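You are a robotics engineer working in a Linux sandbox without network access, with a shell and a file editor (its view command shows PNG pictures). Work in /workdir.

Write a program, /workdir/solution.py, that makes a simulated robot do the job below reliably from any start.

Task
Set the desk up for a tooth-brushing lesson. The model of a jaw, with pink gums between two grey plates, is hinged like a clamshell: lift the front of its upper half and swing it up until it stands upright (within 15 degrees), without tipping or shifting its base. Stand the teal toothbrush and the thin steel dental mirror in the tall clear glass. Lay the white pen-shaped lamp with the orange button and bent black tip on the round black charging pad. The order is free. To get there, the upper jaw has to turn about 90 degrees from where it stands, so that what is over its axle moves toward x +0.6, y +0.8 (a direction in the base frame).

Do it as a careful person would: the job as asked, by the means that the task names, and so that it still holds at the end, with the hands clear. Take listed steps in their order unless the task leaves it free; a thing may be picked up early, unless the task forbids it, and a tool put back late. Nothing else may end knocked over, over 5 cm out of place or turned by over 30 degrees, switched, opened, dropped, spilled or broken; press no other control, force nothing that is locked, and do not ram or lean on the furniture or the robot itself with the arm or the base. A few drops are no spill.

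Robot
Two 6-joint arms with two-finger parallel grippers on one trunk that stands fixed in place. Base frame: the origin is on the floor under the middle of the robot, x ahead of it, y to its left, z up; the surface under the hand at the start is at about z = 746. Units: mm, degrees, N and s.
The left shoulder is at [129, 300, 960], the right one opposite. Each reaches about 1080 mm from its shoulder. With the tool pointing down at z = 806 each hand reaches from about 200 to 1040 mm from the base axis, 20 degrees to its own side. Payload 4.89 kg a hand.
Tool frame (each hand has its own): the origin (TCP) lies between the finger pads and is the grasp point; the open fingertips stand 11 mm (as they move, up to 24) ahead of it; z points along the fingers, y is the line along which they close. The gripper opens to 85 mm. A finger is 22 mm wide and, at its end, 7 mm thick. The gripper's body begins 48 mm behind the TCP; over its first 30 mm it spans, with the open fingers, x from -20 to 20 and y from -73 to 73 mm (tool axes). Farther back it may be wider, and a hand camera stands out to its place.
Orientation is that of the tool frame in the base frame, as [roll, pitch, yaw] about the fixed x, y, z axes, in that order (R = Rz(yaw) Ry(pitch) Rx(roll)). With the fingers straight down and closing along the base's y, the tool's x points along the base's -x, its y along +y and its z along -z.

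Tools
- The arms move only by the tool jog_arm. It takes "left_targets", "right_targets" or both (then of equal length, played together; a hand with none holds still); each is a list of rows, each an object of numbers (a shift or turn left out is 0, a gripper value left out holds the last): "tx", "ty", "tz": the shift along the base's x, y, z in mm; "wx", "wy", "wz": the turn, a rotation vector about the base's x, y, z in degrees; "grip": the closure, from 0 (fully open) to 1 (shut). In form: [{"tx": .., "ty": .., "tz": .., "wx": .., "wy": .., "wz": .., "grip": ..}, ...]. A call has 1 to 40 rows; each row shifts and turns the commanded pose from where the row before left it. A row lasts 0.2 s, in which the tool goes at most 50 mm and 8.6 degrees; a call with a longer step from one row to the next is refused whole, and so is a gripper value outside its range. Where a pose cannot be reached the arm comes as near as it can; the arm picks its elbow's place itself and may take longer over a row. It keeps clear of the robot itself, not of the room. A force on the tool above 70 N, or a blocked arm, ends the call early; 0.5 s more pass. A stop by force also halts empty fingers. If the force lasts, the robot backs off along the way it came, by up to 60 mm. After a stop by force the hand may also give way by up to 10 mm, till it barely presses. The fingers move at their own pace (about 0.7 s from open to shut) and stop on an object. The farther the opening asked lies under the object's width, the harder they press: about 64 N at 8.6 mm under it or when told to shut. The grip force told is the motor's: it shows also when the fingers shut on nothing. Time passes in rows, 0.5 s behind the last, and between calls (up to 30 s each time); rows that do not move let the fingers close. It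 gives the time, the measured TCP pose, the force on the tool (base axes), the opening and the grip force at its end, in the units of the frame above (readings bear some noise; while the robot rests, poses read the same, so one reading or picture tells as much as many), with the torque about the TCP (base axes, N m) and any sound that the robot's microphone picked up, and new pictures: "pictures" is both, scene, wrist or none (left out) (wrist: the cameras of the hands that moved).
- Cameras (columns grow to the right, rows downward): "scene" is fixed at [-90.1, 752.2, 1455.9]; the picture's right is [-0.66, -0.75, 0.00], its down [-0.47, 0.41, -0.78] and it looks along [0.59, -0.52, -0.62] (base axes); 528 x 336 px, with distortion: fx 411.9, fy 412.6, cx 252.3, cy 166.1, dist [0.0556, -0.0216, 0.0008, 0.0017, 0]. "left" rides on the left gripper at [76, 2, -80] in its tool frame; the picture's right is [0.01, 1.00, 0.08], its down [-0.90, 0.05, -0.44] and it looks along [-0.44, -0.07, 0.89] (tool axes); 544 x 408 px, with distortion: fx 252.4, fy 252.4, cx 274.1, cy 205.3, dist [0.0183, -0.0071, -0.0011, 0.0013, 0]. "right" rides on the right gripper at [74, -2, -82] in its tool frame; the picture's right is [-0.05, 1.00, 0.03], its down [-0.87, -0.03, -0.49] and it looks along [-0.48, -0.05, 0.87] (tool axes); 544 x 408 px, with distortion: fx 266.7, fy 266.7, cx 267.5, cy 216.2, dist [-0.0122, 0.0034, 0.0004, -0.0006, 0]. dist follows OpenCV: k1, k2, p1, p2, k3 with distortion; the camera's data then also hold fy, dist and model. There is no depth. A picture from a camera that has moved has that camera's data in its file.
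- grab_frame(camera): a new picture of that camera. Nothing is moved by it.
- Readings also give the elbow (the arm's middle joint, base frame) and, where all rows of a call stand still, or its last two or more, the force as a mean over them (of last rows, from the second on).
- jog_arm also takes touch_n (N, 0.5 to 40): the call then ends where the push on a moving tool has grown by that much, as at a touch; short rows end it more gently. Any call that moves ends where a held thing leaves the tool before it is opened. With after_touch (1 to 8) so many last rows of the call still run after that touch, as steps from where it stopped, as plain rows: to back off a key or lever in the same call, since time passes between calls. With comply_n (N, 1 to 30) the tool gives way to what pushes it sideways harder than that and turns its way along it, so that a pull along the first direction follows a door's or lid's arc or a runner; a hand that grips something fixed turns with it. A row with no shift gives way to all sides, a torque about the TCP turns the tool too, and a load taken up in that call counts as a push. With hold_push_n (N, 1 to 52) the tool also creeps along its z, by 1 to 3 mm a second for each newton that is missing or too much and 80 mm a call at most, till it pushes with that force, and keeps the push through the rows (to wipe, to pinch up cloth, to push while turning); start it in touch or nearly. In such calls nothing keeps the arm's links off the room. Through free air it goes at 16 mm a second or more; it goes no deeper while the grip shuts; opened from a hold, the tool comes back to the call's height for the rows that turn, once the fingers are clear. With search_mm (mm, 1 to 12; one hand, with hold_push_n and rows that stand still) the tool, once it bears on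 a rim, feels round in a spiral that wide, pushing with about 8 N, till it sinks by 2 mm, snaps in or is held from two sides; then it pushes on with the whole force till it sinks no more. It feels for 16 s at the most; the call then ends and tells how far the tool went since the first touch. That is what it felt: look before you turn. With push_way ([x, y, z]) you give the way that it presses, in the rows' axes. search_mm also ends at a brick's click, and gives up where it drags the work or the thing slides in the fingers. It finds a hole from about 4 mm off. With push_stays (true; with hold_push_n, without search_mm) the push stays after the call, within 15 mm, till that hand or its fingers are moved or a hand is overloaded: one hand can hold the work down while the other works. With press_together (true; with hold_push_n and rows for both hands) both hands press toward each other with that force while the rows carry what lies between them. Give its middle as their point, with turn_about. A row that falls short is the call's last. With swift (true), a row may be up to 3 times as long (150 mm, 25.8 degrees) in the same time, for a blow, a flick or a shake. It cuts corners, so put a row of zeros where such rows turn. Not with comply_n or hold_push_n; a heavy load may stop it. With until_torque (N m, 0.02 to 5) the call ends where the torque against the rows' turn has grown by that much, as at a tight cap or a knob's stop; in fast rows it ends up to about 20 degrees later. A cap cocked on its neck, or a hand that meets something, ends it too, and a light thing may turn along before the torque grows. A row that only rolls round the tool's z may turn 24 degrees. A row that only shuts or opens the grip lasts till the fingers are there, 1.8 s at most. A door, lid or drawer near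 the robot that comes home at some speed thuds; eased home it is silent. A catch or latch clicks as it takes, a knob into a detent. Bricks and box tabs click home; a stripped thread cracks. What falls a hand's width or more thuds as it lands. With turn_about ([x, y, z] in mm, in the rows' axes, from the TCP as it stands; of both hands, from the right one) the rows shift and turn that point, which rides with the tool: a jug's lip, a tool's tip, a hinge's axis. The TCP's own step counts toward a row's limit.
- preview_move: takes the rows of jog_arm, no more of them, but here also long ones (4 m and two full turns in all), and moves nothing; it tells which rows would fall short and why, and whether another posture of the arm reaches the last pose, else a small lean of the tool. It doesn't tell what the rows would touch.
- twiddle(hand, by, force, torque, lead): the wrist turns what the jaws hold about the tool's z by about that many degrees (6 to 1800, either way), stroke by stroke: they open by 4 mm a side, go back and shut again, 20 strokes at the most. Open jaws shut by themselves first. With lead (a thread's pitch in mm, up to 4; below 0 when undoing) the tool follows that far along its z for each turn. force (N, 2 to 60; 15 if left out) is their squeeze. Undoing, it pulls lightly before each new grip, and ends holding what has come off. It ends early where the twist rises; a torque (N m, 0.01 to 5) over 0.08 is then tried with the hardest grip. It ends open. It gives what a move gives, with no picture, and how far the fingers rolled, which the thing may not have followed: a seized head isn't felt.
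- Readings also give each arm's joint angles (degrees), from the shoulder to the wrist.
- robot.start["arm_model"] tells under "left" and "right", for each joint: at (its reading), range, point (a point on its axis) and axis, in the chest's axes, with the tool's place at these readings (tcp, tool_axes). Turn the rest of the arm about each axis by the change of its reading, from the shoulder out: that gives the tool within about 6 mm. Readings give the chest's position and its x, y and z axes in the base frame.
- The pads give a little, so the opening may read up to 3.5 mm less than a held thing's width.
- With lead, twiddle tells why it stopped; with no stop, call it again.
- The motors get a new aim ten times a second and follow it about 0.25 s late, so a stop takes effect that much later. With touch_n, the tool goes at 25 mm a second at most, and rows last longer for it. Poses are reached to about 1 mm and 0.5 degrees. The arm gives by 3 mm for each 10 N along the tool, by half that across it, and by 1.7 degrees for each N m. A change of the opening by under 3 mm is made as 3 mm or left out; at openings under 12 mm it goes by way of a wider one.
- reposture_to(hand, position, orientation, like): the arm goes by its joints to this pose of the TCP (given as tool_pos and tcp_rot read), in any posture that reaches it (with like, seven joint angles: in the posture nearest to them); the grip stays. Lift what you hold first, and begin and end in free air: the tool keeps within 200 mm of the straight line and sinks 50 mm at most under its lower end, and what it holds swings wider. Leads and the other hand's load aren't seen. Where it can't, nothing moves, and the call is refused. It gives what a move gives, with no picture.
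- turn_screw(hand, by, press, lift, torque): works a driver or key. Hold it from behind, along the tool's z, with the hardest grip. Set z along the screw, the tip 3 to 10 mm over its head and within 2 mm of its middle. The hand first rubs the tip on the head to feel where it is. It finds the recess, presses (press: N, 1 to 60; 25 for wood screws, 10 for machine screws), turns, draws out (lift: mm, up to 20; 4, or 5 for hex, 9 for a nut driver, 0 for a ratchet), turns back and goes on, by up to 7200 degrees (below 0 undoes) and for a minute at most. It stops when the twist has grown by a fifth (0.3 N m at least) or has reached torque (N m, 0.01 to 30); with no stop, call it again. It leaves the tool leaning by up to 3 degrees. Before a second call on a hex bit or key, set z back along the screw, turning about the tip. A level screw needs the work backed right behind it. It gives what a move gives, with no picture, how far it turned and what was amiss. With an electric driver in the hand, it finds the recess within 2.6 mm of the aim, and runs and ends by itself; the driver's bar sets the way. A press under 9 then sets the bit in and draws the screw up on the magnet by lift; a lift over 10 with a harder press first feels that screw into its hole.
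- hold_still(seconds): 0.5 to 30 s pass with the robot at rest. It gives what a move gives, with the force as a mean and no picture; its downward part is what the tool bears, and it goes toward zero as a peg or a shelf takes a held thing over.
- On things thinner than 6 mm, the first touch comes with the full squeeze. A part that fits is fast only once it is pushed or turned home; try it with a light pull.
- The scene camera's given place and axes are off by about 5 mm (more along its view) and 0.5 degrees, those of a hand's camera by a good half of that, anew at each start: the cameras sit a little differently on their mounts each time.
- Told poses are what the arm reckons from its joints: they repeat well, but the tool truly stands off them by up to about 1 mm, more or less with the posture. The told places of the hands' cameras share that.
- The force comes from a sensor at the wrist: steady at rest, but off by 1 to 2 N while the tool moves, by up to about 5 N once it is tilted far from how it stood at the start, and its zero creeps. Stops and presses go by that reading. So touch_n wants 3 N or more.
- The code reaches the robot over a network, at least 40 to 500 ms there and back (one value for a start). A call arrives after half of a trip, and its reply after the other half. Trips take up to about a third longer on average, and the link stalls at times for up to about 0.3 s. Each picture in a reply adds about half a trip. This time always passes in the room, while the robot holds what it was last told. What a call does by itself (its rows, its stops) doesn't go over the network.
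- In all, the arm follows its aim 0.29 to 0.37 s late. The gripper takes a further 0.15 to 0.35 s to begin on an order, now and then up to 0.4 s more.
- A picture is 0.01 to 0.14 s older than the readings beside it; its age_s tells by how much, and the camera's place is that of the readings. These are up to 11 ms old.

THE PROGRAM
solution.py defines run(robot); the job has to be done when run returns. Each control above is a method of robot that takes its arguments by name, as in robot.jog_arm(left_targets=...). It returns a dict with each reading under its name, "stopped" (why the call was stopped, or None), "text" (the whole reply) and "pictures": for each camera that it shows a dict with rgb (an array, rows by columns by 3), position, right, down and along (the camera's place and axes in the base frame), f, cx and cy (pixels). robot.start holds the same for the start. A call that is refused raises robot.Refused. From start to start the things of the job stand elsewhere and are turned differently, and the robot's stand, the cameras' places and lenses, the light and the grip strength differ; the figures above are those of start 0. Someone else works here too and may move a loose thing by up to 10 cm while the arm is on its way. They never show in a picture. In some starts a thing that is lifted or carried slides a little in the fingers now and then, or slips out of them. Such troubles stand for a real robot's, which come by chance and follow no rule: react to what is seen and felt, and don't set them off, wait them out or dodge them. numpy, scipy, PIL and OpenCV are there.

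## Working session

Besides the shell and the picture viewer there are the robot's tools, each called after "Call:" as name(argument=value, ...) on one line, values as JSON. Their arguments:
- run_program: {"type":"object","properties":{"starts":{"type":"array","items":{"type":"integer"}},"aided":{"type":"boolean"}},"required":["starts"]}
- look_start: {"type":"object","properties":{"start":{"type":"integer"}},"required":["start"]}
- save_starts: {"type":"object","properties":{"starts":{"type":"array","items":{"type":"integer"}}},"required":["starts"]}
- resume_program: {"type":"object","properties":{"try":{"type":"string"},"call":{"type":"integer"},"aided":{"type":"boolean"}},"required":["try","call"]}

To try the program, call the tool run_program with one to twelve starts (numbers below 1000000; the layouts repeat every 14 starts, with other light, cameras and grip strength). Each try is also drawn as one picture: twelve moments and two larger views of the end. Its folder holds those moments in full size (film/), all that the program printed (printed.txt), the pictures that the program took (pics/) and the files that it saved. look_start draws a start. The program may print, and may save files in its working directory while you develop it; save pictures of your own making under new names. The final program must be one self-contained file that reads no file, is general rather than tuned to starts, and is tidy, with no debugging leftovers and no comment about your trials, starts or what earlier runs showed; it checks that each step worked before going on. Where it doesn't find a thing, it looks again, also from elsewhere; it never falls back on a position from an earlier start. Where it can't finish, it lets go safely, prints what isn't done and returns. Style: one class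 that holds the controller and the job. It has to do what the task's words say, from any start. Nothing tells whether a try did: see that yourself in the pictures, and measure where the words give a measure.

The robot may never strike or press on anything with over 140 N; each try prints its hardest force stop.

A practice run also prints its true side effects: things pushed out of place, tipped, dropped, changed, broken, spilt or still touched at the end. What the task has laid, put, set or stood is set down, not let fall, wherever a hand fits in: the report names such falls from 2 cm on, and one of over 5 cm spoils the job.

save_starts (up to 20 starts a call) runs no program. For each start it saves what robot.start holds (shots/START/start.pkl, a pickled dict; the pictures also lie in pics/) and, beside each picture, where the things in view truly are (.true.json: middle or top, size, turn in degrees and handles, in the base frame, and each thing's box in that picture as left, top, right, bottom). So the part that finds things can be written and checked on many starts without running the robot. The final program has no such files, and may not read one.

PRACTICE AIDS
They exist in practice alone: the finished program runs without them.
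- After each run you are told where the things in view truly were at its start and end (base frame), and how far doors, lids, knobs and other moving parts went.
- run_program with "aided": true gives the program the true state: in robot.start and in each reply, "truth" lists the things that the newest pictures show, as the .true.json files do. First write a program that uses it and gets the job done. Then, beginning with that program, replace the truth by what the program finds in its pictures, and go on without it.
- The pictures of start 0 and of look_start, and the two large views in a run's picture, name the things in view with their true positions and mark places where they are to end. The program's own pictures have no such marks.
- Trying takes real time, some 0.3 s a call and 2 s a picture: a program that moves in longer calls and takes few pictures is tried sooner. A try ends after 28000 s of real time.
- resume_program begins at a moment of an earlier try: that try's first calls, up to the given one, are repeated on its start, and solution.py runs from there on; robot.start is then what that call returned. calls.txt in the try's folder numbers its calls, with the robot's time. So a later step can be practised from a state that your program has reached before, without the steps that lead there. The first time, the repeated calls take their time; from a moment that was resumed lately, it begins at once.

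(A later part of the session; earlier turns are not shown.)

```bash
                    ways.append((np.sum(1 + (np.maximum(50 - room, 0) / 15) ** 2), path))
            for _, path in sorted(ways, key=lambda way: way[0]):
                if self.arms_apart(hand, path).min() > apart and self.in_reach(hand, path):
                    return path
        return None

    def in_reach(self, hand, path):
        """Asks the robot whether it can follow a path from where it stands."""
        few = path[np.unique(np.linspace(0, len(path) - 1, MOST_ROWS + 1).astype(int))]
        return "fall short" not in self.robot.preview_move(**{hand + "_targets": rows_of(few)})["text"]

    def approach(self, plans):
        """Takes a hand to the first pose of the best plan that it can get to, and returns that plan.
        The other hand makes way unless it holds something."""
        for plan in plans[:4] + plans[4:100:8]:
            hand, other = plan.hand, OTHER[plan.hand]
            crowded = not self.loads[other] and self.arms_apart(hand, plan.poses).min() < 60
            path = None if crowded else self.route(hand, plan.poses[0])
            if path is None and not self.loads[other]:
                self.park(other, plan.poses)
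                if self.arms_apart(hand, plan.poses).min() > 20:
                    path = self.route(hand, plan.poses[0])
            if path is not None:
                self.follow(hand, path)
                return plan
        raise RuntimeError("there is no room or reach for the hand")

    def park(self, hand, other_poses=None):
        """Takes a hand up and out to its own side, clear of where the other hand is or will be."""
        arm, other = self.arms[hand], OTHER[hand]
        other_poses = self.pose(other)[None] if other_poses is None else other_poses
        theirs = arm_balls(self.arms[other], other_poses, self.tool_balls(other))
        options = []
        for out, aside, up in product((380, 300, 200), (-150, -40, 60, 180, 300), (190, 280)):
            goal = frame(arm.base + (out, -arm.side * aside, up), -EZ, self.pose(hand)[:3, 0])
            gap = least_gaps(arm_balls(arm, goal[None], self.tool_balls(hand)), theirs).min()
            cost = 0.1 * np.linalg.norm(goal[:3, 3] - self.pose(hand)[:3, 3]) + max(250 - gap, 0)
            options += [Record(cost=cost, hand=hand, poses=goal[None]),
                        Record(cost=cost + 10, hand=hand, poses=frame(goal[:3, 3], -EZ, -EX)[None])]
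        for plan in self.rank(options, 70, 25)[:8]:
            if gap_between(self.pose(hand), plan.poses[0])[0] < 10:
                return
            path = self.route(hand, plan.poses[0])
            if path is not None:
                self.follow(hand, path)
                return

    # ------------------------------------------------------------ looking

    def snap(self, camera):
        picture = self.robot.grab_frame(camera=camera)["pictures"][camera]
        arms = [arm_balls(self.arms[hand], self.pose(hand)[None], gripper_balls(self.opening(hand)))
                for hand in HANDS]
        balls = np.vstack([np.column_stack([middles[0], radii]) for middles, radii in arms])
        return make_view(camera, picture, self.corrections[camera], balls)

    def look(self, target, distance, ways, tops=(), hands=HANDS):
        """Pictures a target from about one of the given directions, with one of tops at the picture's top."""
        options = []
        for hand, way in product(hands, ways):
            now, mount = self.pose(hand), self.mounts[hand]
            aim = inverse(frame(mount[:3, 3], mount[:3, :3] @ (0, -0.2, 1), EX))
            facing = frame(target, -way, np.array([0.6, 0.7, 0.1]))
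            for lean, around in [(0, 0), *product((12, 25, 40, 55), range(0, 360, 45))]:
                leaning = facing @ turn(turn(EZ, around)[:3, 0], lean)
                for roll, scale in product(range(0, 360, 30), (1, 1.35, 1.8, 2.4)):
                    camera = leaning @ flat_pose(0, 0, -scale * distance, roll)
                    pose = camera @ aim
                    cost = lean + 40 * (scale - 1) + 25 * min((1 - camera[:3, 0] @ top for top in tops), default=0) \
                        + 2 * (3 - np.trace(pose[:3, :3].T @ now[:3, :3])) \
                        + 0.02 * np.linalg.norm(pose[:3, 3] - now[:3, 3]) + 30 * bool(self.loads[hand])
                    options.append(Record(cost=cost, hand=hand, poses=pose[None]))
        plans = [plan for plan in self.rank(options, 50, 20)[:400]
                 if not self.loads[OTHER[plan.hand]] or self.arms_apart(plan.hand, plan.poses)[0] > 35]
        return self.snap(self.approach(plans).hand)

    def overview(self):
        """Pictures of the whole work area by both hands, each leaning three ways."""
        views, axes = [], self.desk[:3, :3]
        for hand, stops in zip(HANDS, ((640, 420, 520), (130, 180, 330))):
            for y, way, top in zip(stops, ((-0.3, 0, 1), (0, 0.3, 1), (0, -0.3, 1)), (-EX, -EY, EY)):
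                views.append(self.look(carry(self.desk, [(0, y, 0)])[0], 380, [axes @ way], [axes @ top], [hand]))
        return views

    def survey(self):
        """Finds the desk, learns how the hand cameras sit, and notes where everything lies."""
        views = [self.snap(camera) for camera in self.corrections]
        pad = find_pad(views, USUAL_DESK_HEIGHT)
        if pad.score < 0.78:
            for hand in HANDS:
                self.move(hand, self.pose(hand) @ turn(EZ, (-1) ** self.setbacks * 45 * (self.setbacks + 1)))
            raise RuntimeError("the charging pad is not to be seen")
        self.desk = desk_frame(views, pad.pose[:3, 3])
        self.desk[2, 3] = USUAL_DESK_HEIGHT
        self.places = {}
        views = views[:2] + self.overview()
        fitted = calibrate(views, self.desk)
        if fitted.support < 100:
            raise RuntimeError("the pictures of the desk do not agree")
        self.corrections.update(fitted.corrections)
        pad = fit(views, "pad", fitted.desk, (40, 40, 0, 0, 0, 0), 2.0)
        self.desk = self.places["pad"] = desk_frame(views, pad.pose[:3, 3])
        self.capsules = find_capsules(views, self.desk)
        for name in ("tray", "glass", "jaw", *LONG_THINGS):
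            found = find(views, name, self.level_of(name), *WORK_AREA)[0]
            if found.score > 0.6 * LOOKS[name].enough:
                self.places[name] = found.pose
        if "glass" not in self.places:
            self.locate("glass")

    def level_of(self, name):
        """The desk's frame, raised to about where a resting thing's own frame lies."""
        height = LONG_THINGS[name].axis_height + 2 if name in LONG_THINGS else HINGE_HEIGHT * (name == "jaw")
        return self.desk @ shift(z=height)

    def floor_under(self, point):
        """The height of what a thing would lie on at this point."""
        if np.linalg.norm((point - self.places["pad"][:3, 3])[:2]) < PAD_RADIUS:
            return self.desk[2, 3] + PAD_HEIGHT
        if "tray" in self.places and np.all(np.abs(carry(inverse(self.places["tray"]), [point])[0, :2]) < TRAY_HALF):
            return self.desk[2, 3] + TRAY_FLOOR
        return self.desk[2, 3]

    def inspect(self, name, guess):
        """Looks for a thing around a guessed pose, from both sides. Returns the views that show it, if any do."""
        look = "lower jaw" if name == "jaw" and self.jaw_angle > 5 else name
        for _ in range(2):
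            middle, across = carry(guess, [LOOKS[name].middle])[0], guess[:3, 1]
            slant = 0.3 if name in LONG_THINGS else 0.6
            views = [self.look(middle, 260 if name in ROUND_THINGS else 220, [EZ + side * slant * across],
                               [across, -across] if name in LONG_THINGS else []) for side in (1, -1)]
            level = self.level_of(name)
            if name in LONG_THINGS:
                level[2, 3] += self.floor_under(middle) - self.desk[2, 3] - 2
            around = carry(inverse(self.desk), [middle])[0, :2]
            found = max(settle(views, look, guess), find(views, look, level, around - 230, around + 230)[0],
                        key=lambda result: result.score)
            if found.score > LOOKS[look].enough and gap_between(guess, found.pose)[0] < 45:
                self.places[name] = found.pose
                return views
            if found.score > 0.6 * LOOKS[look].enough:
                guess = found.pose
        return []

    def locate(self, name):
        """Looks for a thing where it was last seen, then all over the desk. Returns the views that show it."""
        views = self.inspect(name, self.places[name]) if name in self.places else []
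        if not views:
            if name != "pad":
                self.places.pop(name, None)
            for guess in find(self.overview(), name, self.level_of(name), *WORK_AREA)[:2]:
                views = views or self.inspect(name, guess.pose)
        if not views:
            raise RuntimeError(f"the {name} is not to be seen")
        return views

    def confirm(self, name, views):
        """Makes sure that a thing still is where it was, and returns its pose as these views show it."""
        found = settle(views, name, self.places[name])
        if found.score < 0.85 * LOOKS[name].enough:
            raise RuntimeError(f"the {name} is no longer where it was")
        return found.pose

    # ------------------------------------------------------------ picking and placing

    def holder_of(self, name):
        return next((hand for hand, load in self.loads.items() if load and load.name == name), None)

    def holds(self, hand, name):
        """Whether the fingers stand as far apart as they do on that thing."""
        least, most = LONG_THINGS[name].widths
        return least < self.opening(hand) < most

    def check_load(self, hand):
        if not self.holds(hand, self.loads[hand].name):
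            raise RuntimeError(f"the {self.loads[hand].name} has left the fingers")

    def plan_pick(self, name):
        """Ways to take a lying thing across its body, with the fingertips down on what it lies on."""
        thing, place, plans = LONG_THINGS[name], self.places[name], []
        over_pad = frame(self.places["pad"][:3, 3] + 60 * EZ, -EZ, -self.desk[:3, 0])
        for opening in thing.openings:
            options = []
            for (order, along), flip, pitch, lean in product(
                    enumerate(thing.grips), (0, 180), both_signs(0, 12, 22, 30, 38, 45), both_signs(*thing.leans)):
                spot = place @ shift(along)
                spot[2, 3] = self.floor_under(spot[:3, 3]) + FINGER_HALF_WIDTH * np.sin(np.radians(abs(pitch))) \
                    + (opening / 2 + 7) * np.sin(np.radians(abs(lean)))
                grasp = spot @ turn(EX, 180 + lean) @ turn(EY, pitch) @ flat_pose(0.2 * pitch, 0, -FINGERTIP, flip)
                poses = np.array([shift(z=45) @ grasp, shift(z=20) @ grasp, grasp] + [over_pad] * (name == "lamp"))
                cost = 3 * order + 0.5 * abs(pitch) + 20 * abs(lean) / thing.radius + thing.openings[0] - opening
                options += [Record(cost=cost + 0.03 * np.linalg.norm(poses[-1, :3, 3] - self.arms[hand].base)
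                                   - 2 * grasp[:3, 0] @ self.pose(hand)[:3, 0],
                                   hand=hand, poses=poses, grasp=grasp, lean=lean, opening=opening) for hand in HANDS]
            plans += self.rank(options, 5 + thing.radius, 0.5, opening=opening, ignore=(name, "desk", "pad"))
        return sorted(plans, key=lambda plan: plan.cost)

    def pick(self, name):
        """Picks a lying thing up, and returns the hand that holds it."""
        self.locate(name)
        plan = self.approach(self.plan_pick(name))
        hand, place = plan.hand, self.confirm(name, [self.snap(plan.hand)])
        grasp = place @ inverse(self.places[name]) @ plan.grasp
        grasp[2, 3] = plan.grasp[2, 3]
        self.set_fingers(hand, plan.opening)
        self.move(hand, shift(z=28) @ grasp)
        if not self.feel(hand, shift(z=5) @ grasp, 3.0, 4.0):
            self.feel(hand, shift(z=-7) @ grasp)
        if self.pose(hand)[2, 3] > grasp[2, 3] + 2 + LONG_THINGS[name].radius:
            self.let_go(hand, plan.opening, plan.poses[0])
            raise RuntimeError(f"the fingers met something beside the {name}")
        self.set_fingers(hand, 0)
        if not self.holds(hand, name):
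            self.let_go(hand, plan.opening, plan.poses[0])
            raise RuntimeError(f"the fingers missed the {name}")
        held = inverse(self.pose(hand)) @ place @ turn(EX, plan.lean / 2)
        held[1, 3] = 0
        self.loads[hand] = Record(name=name, pose=held, by_head=False)
        del self.places[name]
        self.follow(hand, straight(self.pose(hand), shift(z=45) @ self.pose(hand), 10.0))
        self.check_load(hand)
        return hand

    def set_down(self, hand, places):
        """Lays what a hand holds down at the best of some places (cost, pose), feeling for the ground."""
        load = self.loads[hand]
        options = [Record(cost=cost, hand=hand, place=place,
                          poses=np.array([shift(z=32) @ place, place]) @ inverse(load.pose)) for cost, place in places]
        lifted = self.rank(options, 40, 3, opening=self.opening(hand) + 16, ignore=("pad", "desk"))
        plan = self.approach([plan for plan in lifted[:150] if self.room(hand, plan.poses[:1])[0] > 22])
        self.check_load(hand)
        if not self.feel(hand, shift(z=6) @ plan.poses[1], 2.5):
            self.feel(hand, shift(z=-10) @ plan.poses[1])
        self.check_load(hand)
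        self.places[load.name] = flat_pose(*plan.place[:3, 3], yaw_of(plan.place))
        self.let_go(hand, self.opening(hand) + 16, shift(z=60) @ self.pose(hand))

    def lamp_on_pad(self):
        weight = carry(self.places["lamp"], [18 * EX])[0]
        return np.linalg.norm((weight - self.places["pad"][:3, 3])[:2]) < 30

    def lay_lamp(self):
        hand = self.holder_of("lamp") or self.pick("lamp")
        now = yaw_of(self.pose(hand) @ self.loads[hand].pose)
        on_pad = shift(-18, 0, PAD_HEIGHT + LONG_THINGS["lamp"].axis_height)
        self.set_down(hand, [(0.1 * abs(spin), flat_pose(*self.places["pad"][:3, 3], now + spin) @ on_pad)
                             for spin in range(-180, 180, 15)])
        views = self.locate("lamp")
        if settle(views, "pad", self.places["pad"]).score < LOOKS["pad"].enough:
            self.locate("pad")
        if not self.lamp_on_pad():
            raise RuntimeError("the lamp does not lie on the pad")

    # ------------------------------------------------------------ the jaw

    def measure_jaw(self):
        """Finds where the jaw stands and how far it is open."""
        views = self.locate("jaw")
        hinge = self.places["jaw"]
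        upper = fit(views, "upper jaw", hinge @ turn(EY, 48), (0, 0, 0, 0, 48, 0), 1.0, pivot=hinge)
        swing = inverse(hinge) @ upper.pose
        self.jaw_angle = max(np.degrees(np.arctan2(swing[0, 2], swing[0, 0])), 0.0)

    def plan_swing(self):
        """Ways to hold the knob and take it round the hinge till the upper jaw is upright."""
        jaw, options = self.places["jaw"], []
        for hand, flip, slant in product(HANDS, (0, 180), range(10, 101, 6)):
            hold = shift(*KNOB) @ turn(EY, 180 - slant) @ flat_pose(0, 0, -11, flip)
            poses = [jaw @ turn(EY, angle) @ hold for angle in np.linspace(self.jaw_angle, UPRIGHT, 37)]
            poses = np.array([poses[0] @ shift(z=-48), *poses, poses[-1] @ shift(z=-48)])
            if np.abs(np.diff(posture(self.arms[hand], poses).roll)).max() < 90:
                cost = 0.5 * max(abs(slant - self.jaw_angle) + 8, abs(slant - UPRIGHT)) \
                    + 0.01 * np.linalg.norm(poses[0, :3, 3] - self.pose(hand)[:3, 3])
                options.append(Record(cost=cost, hand=hand, poses=poses))
        return self.rank(options, 25, 3, opening=KNOB_OPENING, ignore=("jaw",))

    def open_jaw(self):
        self.measure_jaw()
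        if self.jaw_angle > UPRIGHT - 9:
            return
        plan = self.approach(self.plan_swing())
        hand = plan.hand
        if self.jaw_angle < 5:
            self.confirm("jaw", [self.snap(hand)])
        self.set_fingers(hand, KNOB_OPENING)
        if not self.feel(hand, plan.poses[1], 5.0, 5.0):
            self.move(hand, plan.poses[1])
            self.set_fingers(hand, KNOB_WIDTH - 8)
        if abs(self.opening(hand) - KNOB_WIDTH) > 4:
            self.let_go(hand, KNOB_OPENING, plan.poses[0])
            raise RuntimeError("the fingers missed the jaw's knob")
        self.jog(hand, rows_of(plan.poses[1:-1]) + [REST], touch_n=30.0)
        self.jaw_angle += gap_between(plan.poses[1], self.pose(hand))[1]
        self.let_go(hand, KNOB_OPENING, self.pose(hand) @ shift(z=-48))
        self.measure_jaw()
        if self.jaw_angle < UPRIGHT - 9:
            raise RuntimeError(f"the jaw is open by only {self.jaw_angle:.0f} degrees")

    # ------------------------------------------------------------ the mirror and the toothbrush

    def measure_load(self, hand):
        """Finds how a rod sits in the fingers, with the other hand looking from the side. Returns the views."""
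        load, tool = self.loads[hand], self.pose(hand)
        name, rod = "held " + load.name, tool @ load.pose
        target = carry(rod, [(30 if load.by_head else 85) * EX])[0]
        side = self.look(target, 210, [unit(way * tool[:3, 1] + 0.35 * EZ) for way in (1, -1)], hands=[OTHER[hand]])
        views = [side, self.snap(hand)]
        self.check_load(hand)
        found = fit([side], name, rod, (12, 0, 12, 0, 24, 0), (3, 0, 3, 0, 1.5, 0), pivot=tool @ shift(z=16))
        found = fit(views, name, found.pose, (1, 1, 1, 6 * load.by_head, 1, 0), 1.2, pivot=tool @ shift(z=16))
        if found.score < LOOKS[name].enough:
            raise RuntimeError(f"the {load.name} is not to be seen in the fingers")
        load.pose = inverse(tool) @ found.pose
        return views

    def head_holds(self, name):
        """Tool poses, in a rod's frame, that hold its head from beyond its end."""
        thing = LONG_THINGS[name]
        origin = (thing.ends[1] - thing.head_depth + FINGERTIP) * EX
        return [frame(origin, -EX, EZ) @ turn(EZ, roll) for roll in thing.head_rolls]

    def side_holds(self, giver):
        """Tool poses, in a held rod's frame, that hold its handle beside the giver's fingers."""
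        taken = carry(inverse(self.loads[giver].pose), [(FINGERTIP - 4) * EZ])[0, 0]
        along = taken + 48 if taken < 55 else min(taken - 42, 65)
        return [shift(along) @ turn(EX, around) @ flat_pose(0, 0, -12, flip)
                for around, flip in product((0, 90, 180, 270), (0, 180))]

    def free_space(self, spots):
        """How far these points are from the things on the desk and from its edge, seen from above."""
        local = carry(inverse(self.desk), spots)
        below = spots - np.outer(local[:, 2] - 10, EZ)
        return np.min([local[:, 0] - DESK_FRONT]
                      + [distance_to(obstacle, below) for obstacle in self.obstacles(("desk",))], axis=0)

    def plan_handover(self, giver, holds):
        """Places where the giver can hold its rod out, each with the hold that the other hand takes there."""
        taker, load = OTHER[giver], self.loads[giver]
        middle = np.mean(LONG_THINGS[load.name].ends)
        toward = unit(self.arms[taker].base - self.arms[giver].base)
        attitudes = []
        for around, tilt, roll in product(both_signs(0, 25, 50), (45, 60, 30, 80), (0, 90, 180, 270)):
            tool = turn(EZ, around) @ frame((0, 0, 0), -EZ, toward) @ turn(EY, tilt) @ turn(EZ, roll)
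            tool = shift(*-carry(tool @ load.pose, [middle * EX])[0]) @ tool
            for hold in holds:
                pointing = (tool @ load.pose @ hold)[:3, 2]
                if pointing[2] < 0.2 and pointing @ toward < -0.2:
                    cost = 0.1 * abs(around) + 20 * (pointing[2] + 1) ** 2 + 20 * (tool[2, 2] + 1) ** 2
                    attitudes.append(Record(cost=cost, tool=tool, hold=hold))
        local = np.array(list(product(range(-440, 161, 60), range(0, 701, 70), (130, 190, 260, 340))))
        spots = carry(self.desk, local)
        spot_costs = 0.3 * np.maximum(DESK_FRONT + 140 - local[:, 0], 0) + 0.1 * local[:, 2] \
            + 0.2 * np.maximum(100 - self.free_space(spots), 0) + 8 * self.setbacks * self.chance.random(len(spots)) \
            + 0.02 * np.linalg.norm(spots - self.pose(giver)[:3, 3], axis=1)
        costs = spot_costs[:, None] + [attitude.cost for attitude in attitudes]
        order, plans, fingers = np.argsort(costs, axis=None), [], gripper_balls(HANDOVER_OPENING)
        for first in range(0, len(order), 400):
            pairs = list(zip(*np.unravel_index(order[first:first + 400], costs.shape)))
            gives = np.array([shift(*spots[i]) @ attitudes[k].tool for i, k in pairs])
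            takes = gives @ load.pose @ np.array([attitudes[k].hold for _, k in pairs])
            good = np.arange(len(pairs))
            for hand, poses in ((taker, takes), (giver, gives), (giver, gives @ shift(z=-70)),
                                *((taker, takes @ turn(axis, tilt) @ shift(z=back))
                                  for axis, tilt, back in product((EX, EY), (8, -8), (10, -60)))):
                good = good[self.room(hand, poses[good]) > 30]
            plans += [Record(hand=giver, poses=gives[[i]], hold=attitudes[pairs[i][1]].hold) for i in good
                      if least_gaps(arm_balls(self.arms[giver], gives[[i]], fingers),
                                    arm_balls(self.arms[taker], takes[[i]], fingers))[0] > 12]
            if len(plans) >= 8:
                break
        return plans

    def hand_over(self, giver, by_head):
        """Passes a rod to the other hand, which takes it by the head or across the handle."""
        taker, load = OTHER[giver], self.loads[giver]
        holds = self.head_holds(load.name) if by_head else self.side_holds(giver)
        hold = self.approach(self.plan_handover(giver, holds)).hold
        self.measure_load(giver)
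        take = self.pose(giver) @ load.pose @ hold
        self.set_fingers(taker, HANDOVER_OPENING)
        self.approach(self.rank([Record(cost=0, hand=taker, poses=np.array([take @ shift(z=-60), take]))], 30, 10))
        if not self.feel(taker, take, 5.0, 5.0):
            self.move(taker, take)
            self.set_fingers(taker, 0)
        if not self.holds(taker, load.name):
            self.let_go(taker, HANDOVER_OPENING, take @ shift(z=-60))
            raise RuntimeError(f"the {taker} hand missed the {load.name}")
        self.loads[taker] = Record(name=load.name, pose=inverse(hold), by_head=by_head)
        self.let_go(giver, HANDOVER_OPENING, self.pose(giver) @ shift(z=-70))
        self.check_load(taker)
        return taker

    def way_into_glass(self, load, side, around, lean):
        """Tool poses that bring a rod's foot in over the rim and down to the bottom, leaning to one side."""
        glass, offset = self.places["glass"][:3, 3], LONG_THINGS[load.name].foot_offset * side
        upright = turn(EZ, around) @ turn(EY, -90) @ inverse(load.pose)
        return np.array([shift(*glass + 0.5 * offset + (GLASS_HEIGHT + 28) * EZ) @ lean @ upright,
                         shift(*glass + 0.5 * offset + (GLASS_HEIGHT - 20) * EZ) @ lean @ upright,
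                         shift(*glass + offset + (GLASS_HEIGHT - 70) * EZ) @ upright,
                         shift(*glass + offset + GLASS_FLOOR * EZ) @ turn(np.cross(EZ, side), 4) @ upright])

    def plan_insertion(self, hand, load, side):
        """Ways into the glass, best those that show the fingers' sides to the other hand's camera."""
        leans = [(0, np.eye(4))] + [(degrees, turn(turn(EZ, way)[:3, 0], degrees))
                                    for degrees, way in product((7, 14), range(0, 360, 45))]
        to_other = unit((self.arms[OTHER[hand]].base - self.places["glass"][:3, 3]) * (1, 1, 0))
        options = []
        for around, (degrees, lean) in product(range(0, 360, 15), leans):
            poses = self.way_into_glass(load, side, around, lean)
            rolls = posture(self.arms[hand], np.array([self.pose(hand), poses[0]])).roll
            cost = 2 * degrees + 0.03 * abs(rolls[1] - rolls[0]) + 20 * abs(poses[0, :3, 0] @ to_other)
            options.append(Record(cost=cost, hand=hand, poses=poses, around=around, lean=lean))
        return self.rank(options, 35, 8, opening=20, ignore=("glass", "desk", "capsule", "pad", "tray", *LONG_THINGS))

    def free_side(self):
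        """The side of the glass for the next rod: across from the first, which leans toward the jaw."""
        if self.in_glass:
            return -next(iter(self.in_glass.values()))
        return unit((self.places.get("jaw", self.desk) - self.places["glass"])[:3, 3] * (1, 1, 0))

    def lower_into_glass(self, hand):
        load = self.loads[hand]
        side = turn(EZ, self.chance.uniform(-50, 50) if self.setbacks else 0)[:3, :3] @ self.free_side()
        plan = self.approach(self.plan_insertion(hand, load, side))
        self.places["glass"] = self.confirm("glass", self.measure_load(hand))
        self.places["glass"][2, 3] = self.desk[2, 3]
        way = self.way_into_glass(load, side, plan.around, plan.lean)
        self.approach(self.rank([Record(cost=0, hand=hand, poses=way)], 35, 3, ignore=tuple(self.places) + ("desk", "capsule")))
        self.move(hand, way[0])
        if not any(self.feel(hand, goal, 4.0, 4.0) for goal in (way[1], way[2], shift(z=10) @ way[3])):
            self.feel(hand, shift(z=-15) @ way[3])
        self.check_load(hand)
        if self.pose(hand)[2, 3] > way[3, 2, 3] + 12:
            for goal in way[::-1]:
                if goal[2, 3] > self.pose(hand)[2, 3]:
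                    self.move(hand, goal)
            raise RuntimeError(f"the {load.name} met something above the bottom of the glass")
        self.in_glass[load.name] = side
        self.let_go(hand, self.opening(hand) + 9, shift(z=60) @ self.pose(hand))

    def stands_in_glass(self, name):
        """Looks whether a rod is in the glass, and notes which way it leans."""
        views = self.locate("glass")
        glass = self.places["glass"]
        views.append(self.look(glass[:3, 3] + 100 * EZ, 240, [EZ + 0.8 * way * glass[:3, 0] for way in (1, -1)]))
        found = fit(views, "held " + name, glass @ shift(z=GLASS_FLOOR) @ turn(EY, -90),
                    (20, 20, 0, 16, 16, 0), (4, 4, 0, 2, 2, 0), pivot=glass @ shift(z=70))
        if found.score > LOOKS["held " + name].enough:
            self.in_glass[name] = unit((carry(found.pose, [100 * EX])[0] - glass[:3, 3]) * (1, 1, 0))
        else:
            self.in_glass.pop(name, None)
        return name in self.in_glass

    def stand(self, name):
        hand = self.holder_of(name)
        if self.setbacks and hand:
            self.locate("glass")
        elif self.setbacks and self.stands_in_glass(name):
            return
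        hand = hand or self.pick(name)
        if not self.loads[hand].by_head:
            taken = Record(name=name, pose=inverse(self.head_holds(name)[0]))
            if not self.plan_insertion(OTHER[hand], taken, self.free_side()):
                hand = self.hand_over(hand, by_head=False)
            hand = self.hand_over(hand, by_head=True)
        self.lower_into_glass(hand)
        if not self.stands_in_glass(name):
            raise RuntimeError(f"the {name} is not to be seen in the glass")

    # ------------------------------------------------------------ the whole job

    def recover(self):
        """After a setback: notes what has left the fingers, and frees and opens the empty hands."""
        for hand, load in self.loads.items():
            if load and not self.holds(hand, load.name):
                fallen = self.pose(hand) @ load.pose
                self.places[load.name] = flat_pose(*fallen[:2, 3], self.level_of(load.name)[2, 3], yaw_of(fallen))
                self.loads[hand] = None
            if not self.loads[hand] and self.opening(hand) < FULL_OPENING - 10:
                self.let_go(hand, self.opening(hand) + 12, self.pose(hand) @ shift(z=-40))

    def attempt(self, step, tries):
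        """Runs a step till it works, and tells whether it did."""
        for self.setbacks in range(tries):
            try:
                self.recover()
                step()
                return True
            except (RuntimeError, self.robot.Refused) as trouble:
                print("Setback:", trouble)
        return False

    def put_away(self):
        """Lays whatever is still held on a free part of the desk, as flat as the hand allows."""
        spots = carry(self.desk, list(product(range(-60, 181, 40), range(100, 701, 40), [0])))
        spots = spots[np.argsort(-self.free_space(spots))[:25]]
        for hand, load in self.loads.items():
            if load:
                thing = LONG_THINGS[load.name]
                self.set_down(hand, [(order + 2 * tilt, flat_pose(*spot, yaw) @ shift(-np.mean(thing.ends), 0, thing.radius)
                                      @ turn(EY, -tilt)) for (order, spot), yaw, tilt
                                     in product(enumerate(spots), range(0, 360, 30), (25, 40, 60) if load.by_head else (0,))])

    def jaw_first(self):
        """Whether an open jaw is less in the way of the rods than the filled glass is in the way of the jaw."""
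        if not {"jaw", "toothbrush"} <= set(self.places):
            return True
        costs = []
        for angle, in_glass in ((UPRIGHT, {}), (0.0, {"toothbrush": -self.free_side()})):
            self.jaw_angle, self.in_glass = angle, {}
            picks = self.plan_pick("toothbrush")
            self.jaw_angle, self.in_glass = 0.0, in_glass
            costs.append(sum(plans[0].cost if plans else 1000 for plans in (picks, self.plan_swing())))
        self.in_glass = {}
        return costs[0] <= costs[1] + 2

    def work(self):
        if not self.attempt(self.survey, 5):
            print("Not done: the whole job, as the desk and its things were not found.")
            return
        steps = [("laying the lamp on its pad", self.lay_lamp),
                 ("standing the mirror in the glass", lambda: self.stand("mirror")),
                 ("standing the toothbrush in the glass", lambda: self.stand("toothbrush"))]
        steps.insert(1 if self.jaw_first() else 3, ("opening the jaw", self.open_jaw))
        for words, step in steps:
            if not self.attempt(step, 7):
                print("Not done:", words)
                self.attempt(self.put_away, 3)
        self.attempt(lambda: [self.park(hand) for hand in HANDS], 2)


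def run(robot):
    Lesson(robot).work()
E
python - <<'E'
s=open('/workdir/dev/p1_geo.py').read()
s=s.replace('''EX, EY, EZ = np.eye(3)
''','''EX, EY, EZ = np.eye(3)
MOST_ROWS, REST = 40, {"tx": 0.0}
''').replace('''GLASS_HEIGHT, GLASS_FLOOR, GLASS_FOOT''','''KNOB_WIDTH, KNOB_OPENING, UPRIGHT = 21.0, 36.0, 90.0
HANDOVER_OPENING, FILLED_HEIGHT = 38.0, 190.0
GLASS_HEIGHT, GLASS_FLOOR, GLASS_FOOT''')
s=s.replace('''def gap_between''','''def rows_of(path):
    return [dict(zip(("tx", "ty", "tz", "wx", "wy", "wz"), map(float, step))) for step in np.hstack(steps_of(path))]


def gap_between''').replace('''def shift(''','''def both_signs(*values):
    return sorted({sign * value for value in values for sign in (1, -1)}, key=abs)


def shift(''')
s=s.replace('''def block(''','''def least_gaps(one, other):
    """For each pose, the least distance between two sets of balls (middles, radii)."""
    spans = np.linalg.norm(one[0][:, :, None] - other[0][:, None], axis=-1)
    return (spans - one[1][:, None] - other[1]).min(axis=(1, 2))


def block(''').replace('''def distance_to''','''def blocks_of(name, pose, jaw_angle, in_glass):
    """The obstacles that a thing makes. in_glass tells the side to which each rod in the glass leans."""
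    if name == "glass":
        return [block(pose, (0, 0, 0), (0, 0, GLASS_HEIGHT), GLASS_RIM_RADIUS)] + [
            block(shift(*12 * side) @ pose, (0, 0, GLASS_HEIGHT), (0, 0, GLASS_FLOOR + LONG_THINGS[rod].ends[1]), 34)
            for rod, side in in_glass.items()]
    if name == "jaw":
        upper = pose @ turn(EY, jaw_angle)
        return [block(pose, (-93, -43, -HINGE_HEIGHT), (9, 43, -36)), block(pose, (-86, -37, -36), (9, 37, 4)),
                block(upper, (-86, -37, -22), (-28, 37, 4)), block(upper, (-93, -30, 4), (9, 30, 11)),
                block(upper @ shift(*KNOB), (0, 0, -20), (0, 0, 4), 10.5)]
    if name == "pad":
        return [block(pose, (0, 0, 0), (0, 0, PAD_HEIGHT), PAD_RADIUS + 2)]
    if name == "tray":
        walls = (((-1, -1), (-1, 1)), ((1, -1), (1, 1)), ((-1, -1), (1, -1)), ((-1, 1), (1, 1)))
        return [block(pose, (*TRAY_HALF * low, 0), (*TRAY_HALF * high, TRAY_HEIGHT), 0.7) for low, high in walls]
    thing = LONG_THINGS[name]
    return [block(pose, (thing.ends[0] + 4, 0, -thing.radius), (thing.ends[1] - 4, 0, thing.radius + 3), thing.radius)]


def distance_to''')
open('/workdir/dev/p1_geo.py','w').write(s)
E
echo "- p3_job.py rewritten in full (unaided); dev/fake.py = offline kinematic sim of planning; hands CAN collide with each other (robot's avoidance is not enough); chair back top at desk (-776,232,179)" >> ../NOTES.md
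```

```text
(no output)
```

```bash
cd /workdir; ls -la dev; wc -l dev/p*.py; cat dev/p1_geo.py
```

```text
total 17808
drwxr-xr-x 3 agent agent    4096 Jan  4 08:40 .
drwxr-xr-x 7 agent agent    4096 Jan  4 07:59 ..
-rw-r--r-- 1 agent agent 3729496 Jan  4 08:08 a.png
-rw-r--r-- 1 agent agent 1821748 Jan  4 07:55 b.png
-rw-r--r-- 1 agent agent    2254 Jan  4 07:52 base.py
drwxr-xr-x 2 agent agent    4096 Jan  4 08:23 cache
-rw-r--r-- 1 agent agent    1637 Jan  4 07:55 cam.py
-rw-r--r-- 1 agent agent 4354683 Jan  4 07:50 m_left.png
-rw-r--r-- 1 agent agent 4221942 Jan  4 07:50 m_right.png
-rw-r--r-- 1 agent agent 3890258 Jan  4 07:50 m_scene.png
-rw-r--r-- 1 agent agent     679 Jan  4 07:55 mont.py
-rw-r--r-- 1 agent agent    3756 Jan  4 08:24 off.py
-rw-r--r-- 1 agent agent   11997 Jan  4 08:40 p1_geo.py
-rw-r--r-- 1 agent agent   19441 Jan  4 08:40 p2_vision.py
-rw-r--r-- 1 agent agent   38172 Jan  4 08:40 p3_job.py
-rw-r--r-- 1 agent agent   22422 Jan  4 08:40 p3_old.py
-rw-r--r-- 1 agent agent    1490 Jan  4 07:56 room.py
-rw-r--r-- 1 agent agent     876 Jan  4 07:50 summ.py
-rw-r--r-- 1 agent agent     435 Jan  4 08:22 t1.py
-rw-r--r-- 1 agent agent    1424 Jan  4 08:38 t10.py
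-rw-r--r-- 1 agent agent    2230 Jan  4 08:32 t11.py
-rw-r--r-- 1 agent agent     954 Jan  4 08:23 t2.py
-rw-r--r-- 1 agent agent     880 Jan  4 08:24 t3.py
-rw-r--r-- 1 agent agent     539 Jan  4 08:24 t4.py
-rw-r--r-- 1 agent agent     537 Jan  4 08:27 t5.py
-rw-r--r-- 1 agent agent     464 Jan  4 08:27 t6.py
-rw-r--r-- 1 agent agent     173 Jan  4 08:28 t7.py
-rw-r--r-- 1 agent agent    1067 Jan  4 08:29 t8.py
-rw-r--r-- 1 agent agent     594 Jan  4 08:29 t9.py
-rw-r--r-- 1 agent agent     481 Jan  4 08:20 t_cal.py
-rw-r--r-- 1 agent agent     467 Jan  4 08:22 t_cal2.py
-rw-r--r-- 1 agent agent     364 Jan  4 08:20 t_desk.py
-rw-r--r-- 1 agent agent    1058 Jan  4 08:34 t_find.py
-rw-r--r-- 1 agent agent     311 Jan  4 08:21 t_show.py
-rw-r--r-- 1 agent agent    5370 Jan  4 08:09 tail_aided.py
  259 dev/p1_geo.py
  356 dev/p2_vision.py
  670 dev/p3_job.py
  416 dev/p3_old.py
 1701 total
"""Sets the desk up for a tooth-brushing lesson.

The lamp is laid on its pad and the jaw is swung open by its knob. The mirror and the toothbrush
are picked up across the handle, handed over so that they are held by the head, and lowered into
the glass till they stand on its bottom. Lengths are in mm; poses are 4 x 4 matrices.
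"""
from itertools import combinations, product
from types import SimpleNamespace as Record

import cv2
import numpy as np
from scipy import fft, ndimage, optimize
from scipy.spatial.transform import Rotation

HANDS = ("left", "right")
OTHER = {"left": "right", "right": "left"}
EX, EY, EZ = np.eye(3)
MOST_ROWS, REST = 40, {"tx": 0.0}

# The arms and grippers.
UPPER_ARM, FOREARM, WRIST_LINK, WRIST_OFFSET, TOOL_LENGTH = 425.0, 392.0, 100.0, 134.0, 242.0
FULL_OPENING, FINGERTIP, FINGER_HALF_WIDTH = 85.0, 24.0, 11.0
TRUNK = (((-90, -560, 0), (150, 560, 800)), ((-90, -40, 0), (-10, 40, 2000)))

# A long thing's frame lies on its axis, with x toward its head or tip and z up as it lies.
# It is taken at one of its grips (x) with the fingers leaning sideways by one of its leans.
LONG_THINGS = {
    "lamp": Record(ends=(-65, 137), radius=12.0, axis_height=11.0, openings=(42, 34), widths=(19, 32),
                   grips=(5, -8, 16, -20, -35, -50, 52), leans=(0, 8, 16, 24)),
    "toothbrush": Record(ends=(0, 180), radius=6.0, axis_height=5.5, openings=(28, 21), widths=(4, 18),
                         grips=(80, 65, 95, 50, 35, 108, 20), leans=(0, 4, 8),
                         head_depth=24.0, head_rolls=(0, 180), foot_offset=8.0),
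    "mirror": Record(ends=(0, 150), radius=3.5, axis_height=3.5, openings=(20, 14), widths=(1.5, 12),
                     grips=(58, 72, 45, 86, 32, 18), leans=(0, 3),
                     head_depth=16.0, head_rolls=(90, 270), foot_offset=12.0),
}
# The jaw's frame lies on its hinge, with y along the hinge and x away from the teeth.
HINGE_HEIGHT, KNOB = 46.0, np.array([-76.0, 0.0, 30.0])
KNOB_WIDTH, KNOB_OPENING, UPRIGHT = 21.0, 36.0, 90.0
HANDOVER_OPENING, FILLED_HEIGHT = 38.0, 190.0
GLASS_HEIGHT, GLASS_FLOOR, GLASS_FOOT_RADIUS, GLASS_RIM_RADIUS = 140.0, 9.5, 26.0, 30.0
PAD_RADIUS, PAD_HEIGHT = 83.0, 11.5
TRAY_HALF, TRAY_FLOOR, TRAY_HEIGHT = np.array([59.5, 99.5]), 4.0, 14.0

# The desk's frame lies on its top under the pad's middle, with x toward the wall.
DESK_FRONT, USUAL_DESK_HEIGHT = -155.0, 750.0
WORK_AREA = ((-230, -130), (330, 860))
KEEP_OUT = {
    "desk": ((DESK_FRONT, -460, -300), (450, 850, 0)),
    "wall": ((440, -2000, -800), (900, 3000, 2000)),
    "side wall": ((-700, -900, -800), (900, -490, 2000)),
    "shelf": ((210, -500, 620), (450, 850, 1000)),
    "shelf brackets": ((290, -500, 450), (450, 850, 620)),
    "bath": ((-145, -370, 0), (145, -175, 215)),
    "desk lamp": ((50, -400, 0), (450, -160, 560)),
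    "wax pot": ((232, 190, 0), (360, 295, 90)),
    "mixer": ((170, 355, 0), (390, 535, 130)),
    "steriliser": ((175, 565, 0), (390, 795, 115)),
    "counter": ((-190, 885, -800), (450, 3000, 165)),
    "microwave": ((-20, 900, 0), (450, 3000, 2000)),
    "chair": ((-1500, 100, -800), (-680, 1500, 180)),
}


# ---------------------------------------------------------------- poses

def unit(v):
    return v / np.maximum(np.linalg.norm(v, axis=-1, keepdims=True), 1e-9)


def both_signs(*values):
    return sorted({sign * value for value in values for sign in (1, -1)}, key=abs)


def shift(x=0.0, y=0.0, z=0.0):
    pose = np.eye(4)
    pose[:3, 3] = x, y, z
    return pose


def turn(axis, degrees):
    pose = np.eye(4)
    pose[:3, :3] = cv2.Rodrigues(np.radians(degrees) * np.asarray(axis, float))[0]
    return pose


def frame(origin, z, x):
    """The pose at origin whose z axis is z and whose x axis is as near to x as can be."""
    z = unit(z)
    x = unit(x - z * (x @ z))
    pose = shift(*origin)
    pose[:3, :3] = np.column_stack([x, np.cross(z, x), z])
    return pose


def flat_pose(x, y, z, yaw):
    return shift(x, y, z) @ turn(EZ, yaw)


def yaw_of(pose):
    return np.degrees(np.arctan2(pose[1, 0], pose[0, 0]))


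def inverse(pose):
    return np.linalg.inv(pose)


def carry(poses, points):
    """Points (n, 3) given in one or many frames, told in the frame outside."""
    return np.asarray(points, float) @ np.swapaxes(poses[..., :3, :3], -1, -2) \
        + poses[..., None, :3, 3]


def steps_of(path):
    """The shifts and turns (rotation vectors, degrees) from each pose of a path to the next."""
    turns = path[1:, :3, :3] @ np.swapaxes(path[:-1, :3, :3], 1, 2)
    return np.diff(path[:, :3, 3], axis=0), Rotation.from_matrix(turns).as_rotvec(degrees=True)


def rows_of(path):
    return [dict(zip(("tx", "ty", "tz", "wx", "wy", "wz"), map(float, step))) for step in np.hstack(steps_of(path))]


def gap_between(start, goal):
    """How far two poses are apart, in mm and in degrees."""
    return [np.linalg.norm(step) for step in steps_of(np.array([start, goal]))]


def straight(start, goal, mm=25.0, degrees=5.0):
    """The shortest path between two poses, in steps no longer than those given."""
    (move,), (spin,) = steps_of(np.array([start, goal]))
    count = int(np.ceil(max(np.linalg.norm(move) / mm, np.linalg.norm(spin) / degrees, 1)))
    share = np.linspace(0, 1, count + 1)[:, None]
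    path = np.tile(start, (count + 1, 1, 1))
    path[:, :3, :3] = Rotation.from_rotvec(share * spin, degrees=True).as_matrix() @ start[:3, :3]
    path[:, :3, 3] += share * move
    return path


# ---------------------------------------------------------------- arms and obstacles

def posture(arm, poses):
    """Where the arm's joints lie for these tool poses, and whether it reaches them with ease."""
    pointing = poses[:, :3, 2]
    centre = poses[:, :3, 3] - TOOL_LENGTH * pointing
    away = centre - arm.base
    span = np.hypot(away[:, 0], away[:, 1])
    heading = np.arctan2(away[:, 1], away[:, 0]) \
        - np.arcsin(np.clip(arm.side * WRIST_OFFSET / span, -1, 1))
    ahead = np.column_stack([np.cos(heading), np.sin(heading), 0 * heading])
    across = np.cross(EZ, ahead)
    link = unit(np.cross(pointing, across))
    wrist = centre - WRIST_LINK * link
    out, up = np.sum((wrist - arm.base) * ahead, axis=1), wrist[:, 2] - arm.base[2]
    stretch = np.hypot(out, up)
    cosine = (UPPER_ARM ** 2 + stretch ** 2 - FOREARM ** 2) / (2 * UPPER_ARM * stretch)
    rise = (np.arctan2(up, out) + np.arccos(np.clip(cosine, -1, 1)))[:, None]
    elbow = arm.base + UPPER_ARM * (np.cos(rise) * ahead + np.sin(rise) * EZ)
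    roll = np.degrees(np.arctan2(np.sum(link * poses[:, :3, 1], axis=1),
                                 -np.sum(link * poses[:, :3, 0], axis=1)))
    reached = (stretch < UPPER_ARM + FOREARM - 7) & (out > 170) & (np.abs(roll) < 168) \
        & (np.abs(np.sum(pointing * across, axis=1)) < 0.93)
    return Record(centre=centre, wrist=wrist, elbow=elbow, link=link, roll=roll,
                  inward=arm.side * across, stretch=stretch, reached=reached)


def sweep(arm, start, goal, mm, degrees):
    """A straight path on which the wrist rolls the way round that its joint allows."""
    ends = np.array([start, goal])
    rolls = posture(arm, ends).roll
    count = 1
    while True:
        share = np.linspace(0, 1, count + 1)
        path = start + share[:, None, None] * (goal - start)
        pointing = path[:, :3, 2] = unit(path[:, :3, 2])
        link = posture(arm, path).link
        roll = np.radians(rolls[0] + share * (rolls[1] - rolls[0]))[:, None]
        path[:, :3, 0] = np.cross(link, pointing) * np.sin(roll) - link * np.cos(roll)
        path[:, :3, 1] = np.cross(pointing, path[:, :3, 0])
        moves, spins = (np.linalg.norm(step, axis=1).max() for step in steps_of(path))
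        excess = max(moves / mm, spins / degrees, abs(rolls[1] - rolls[0]) / count / 90)
        if excess <= 1 or count > 200:
            return path
        count = int(np.ceil(count * excess))


def gripper_balls(opening):
    """Balls (x, y, z, radius) that cover the gripper and its camera, in the tool frame."""
    half = opening / 2
    tip = FINGERTIP - 13 * (opening / FULL_OPENING) ** 3
    finger = [(x, half + 3.5, tip - back, 4) for x in (-8, 0, 8) for back in (4, 10)]
    finger += [(x, half + 7, tip - back, 8) for x in (-5, 5) for back in (22, 33)]
    finger += [(0, half + 16, tip - 50, 18), (0, half / 2 + 36, -45, 19), (0, half / 6 + 52, -65, 18)]
    body = [(0, 0, -60, 28), (0, 0, -95, 43), (0, 0, -135, 42), (0, 0, -175, 43), (0, 0, -215, 46),
            (0, 0, -262, 52), (88, 0, -98, 24), (58, 0, -108, 16), (-42, 0, -104, 27)]
    return np.array(finger + [(x, -y, z, r) for x, y, z, r in finger] + body, float)


def rod_balls(name, pose):
    """Balls that cover a long thing at the given pose."""
    thing = LONG_THINGS[name]
    along = np.linspace(thing.ends[0] + thing.radius, thing.ends[1] - thing.radius, 14)
    return np.column_stack([carry(pose, np.outer(along, EX)), np.full(len(along), thing.radius)])


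def arm_balls(arm, poses, tool_balls):
    """The middles (poses, n, 3) and radii (n) of balls that cover the arm with its tool."""
    joints = posture(arm, poses)
    forearm_end = joints.wrist - WRIST_OFFSET * joints.inward
    upper_middle, upper_end = (p + 138 * joints.inward for p in ((arm.base + joints.elbow) / 2, joints.elbow))
    links = [(joints.centre, joints.wrist - 20 * joints.link, 4, 52),
             (joints.wrist, forearm_end - 15 * joints.inward, 4, 54),
             (forearm_end, joints.elbow, 8, 56),
             (joints.elbow, upper_end + 20 * joints.inward, 3, 75),
             (upper_end, upper_middle, 4, 64)]
    middles = [carry(poses, tool_balls[:, :3])] + [np.linspace(a, b, n, axis=1) for a, b, n, _ in links]
    radii = [tool_balls[:, 3]] + [np.full(n, radius) for _, _, n, radius in links]
    return np.concatenate(middles, axis=1), np.concatenate(radii)


def least_gaps(one, other):
    """For each pose, the least distance between two sets of balls (middles, radii)."""
    spans = np.linalg.norm(one[0][:, :, None] - other[0][:, None], axis=-1)
    return (spans - one[1][:, None] - other[1]).min(axis=(1, 2))


def block(pose, low, high, rounding=0.0):
    """An obstacle: a box in the given frame, widened all round in x and y by rounding."""
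    low, high = np.array(low, float), np.array(high, float)
    return Record(to_local=inverse(pose @ shift(*(low + high) / 2)), half=(high - low) / 2,
                  rounding=rounding)


def blocks_of(name, pose, jaw_angle, in_glass):
    """The obstacles that a thing makes. in_glass tells the side to which each rod in the glass leans."""
    if name == "glass":
        return [block(pose, (0, 0, 0), (0, 0, GLASS_HEIGHT), GLASS_RIM_RADIUS)] + [
            block(shift(*12 * side) @ pose, (0, 0, GLASS_HEIGHT), (0, 0, GLASS_FLOOR + LONG_THINGS[rod].ends[1]), 34)
            for rod, side in in_glass.items()]
    if name == "jaw":
        upper = pose @ turn(EY, jaw_angle)
        return [block(pose, (-93, -43, -HINGE_HEIGHT), (9, 43, -36)), block(pose, (-86, -37, -36), (9, 37, 4)),
                block(upper, (-86, -37, -22), (-28, 37, 4)), block(upper, (-93, -30, 4), (9, 30, 11)),
                block(upper @ shift(*KNOB), (0, 0, -20), (0, 0, 4), 10.5)]
    if name == "pad":
        return [block(pose, (0, 0, 0), (0, 0, PAD_HEIGHT), PAD_RADIUS + 2)]
    if name == "tray":
        walls = (((-1, -1), (-1, 1)), ((1, -1), (1, 1)), ((-1, -1), (1, -1)), ((-1, 1), (1, 1)))
        return [block(pose, (*TRAY_HALF * low, 0), (*TRAY_HALF * high, TRAY_HEIGHT), 0.7) for low, high in walls]
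    thing = LONG_THINGS[name]
    return [block(pose, (thing.ends[0] + 4, 0, -thing.radius), (thing.ends[1] - 4, 0, thing.radius + 3), thing.radius)]


def distance_to(obstacle, points):
    outside = np.abs(carry(obstacle.to_local, points)) - obstacle.half
    sideways = np.hypot(np.maximum(outside[..., 0], 0), np.maximum(outside[..., 1], 0))
    return np.hypot(np.maximum(sideways - obstacle.rounding, 0), np.maximum(outside[..., 2], 0))
```

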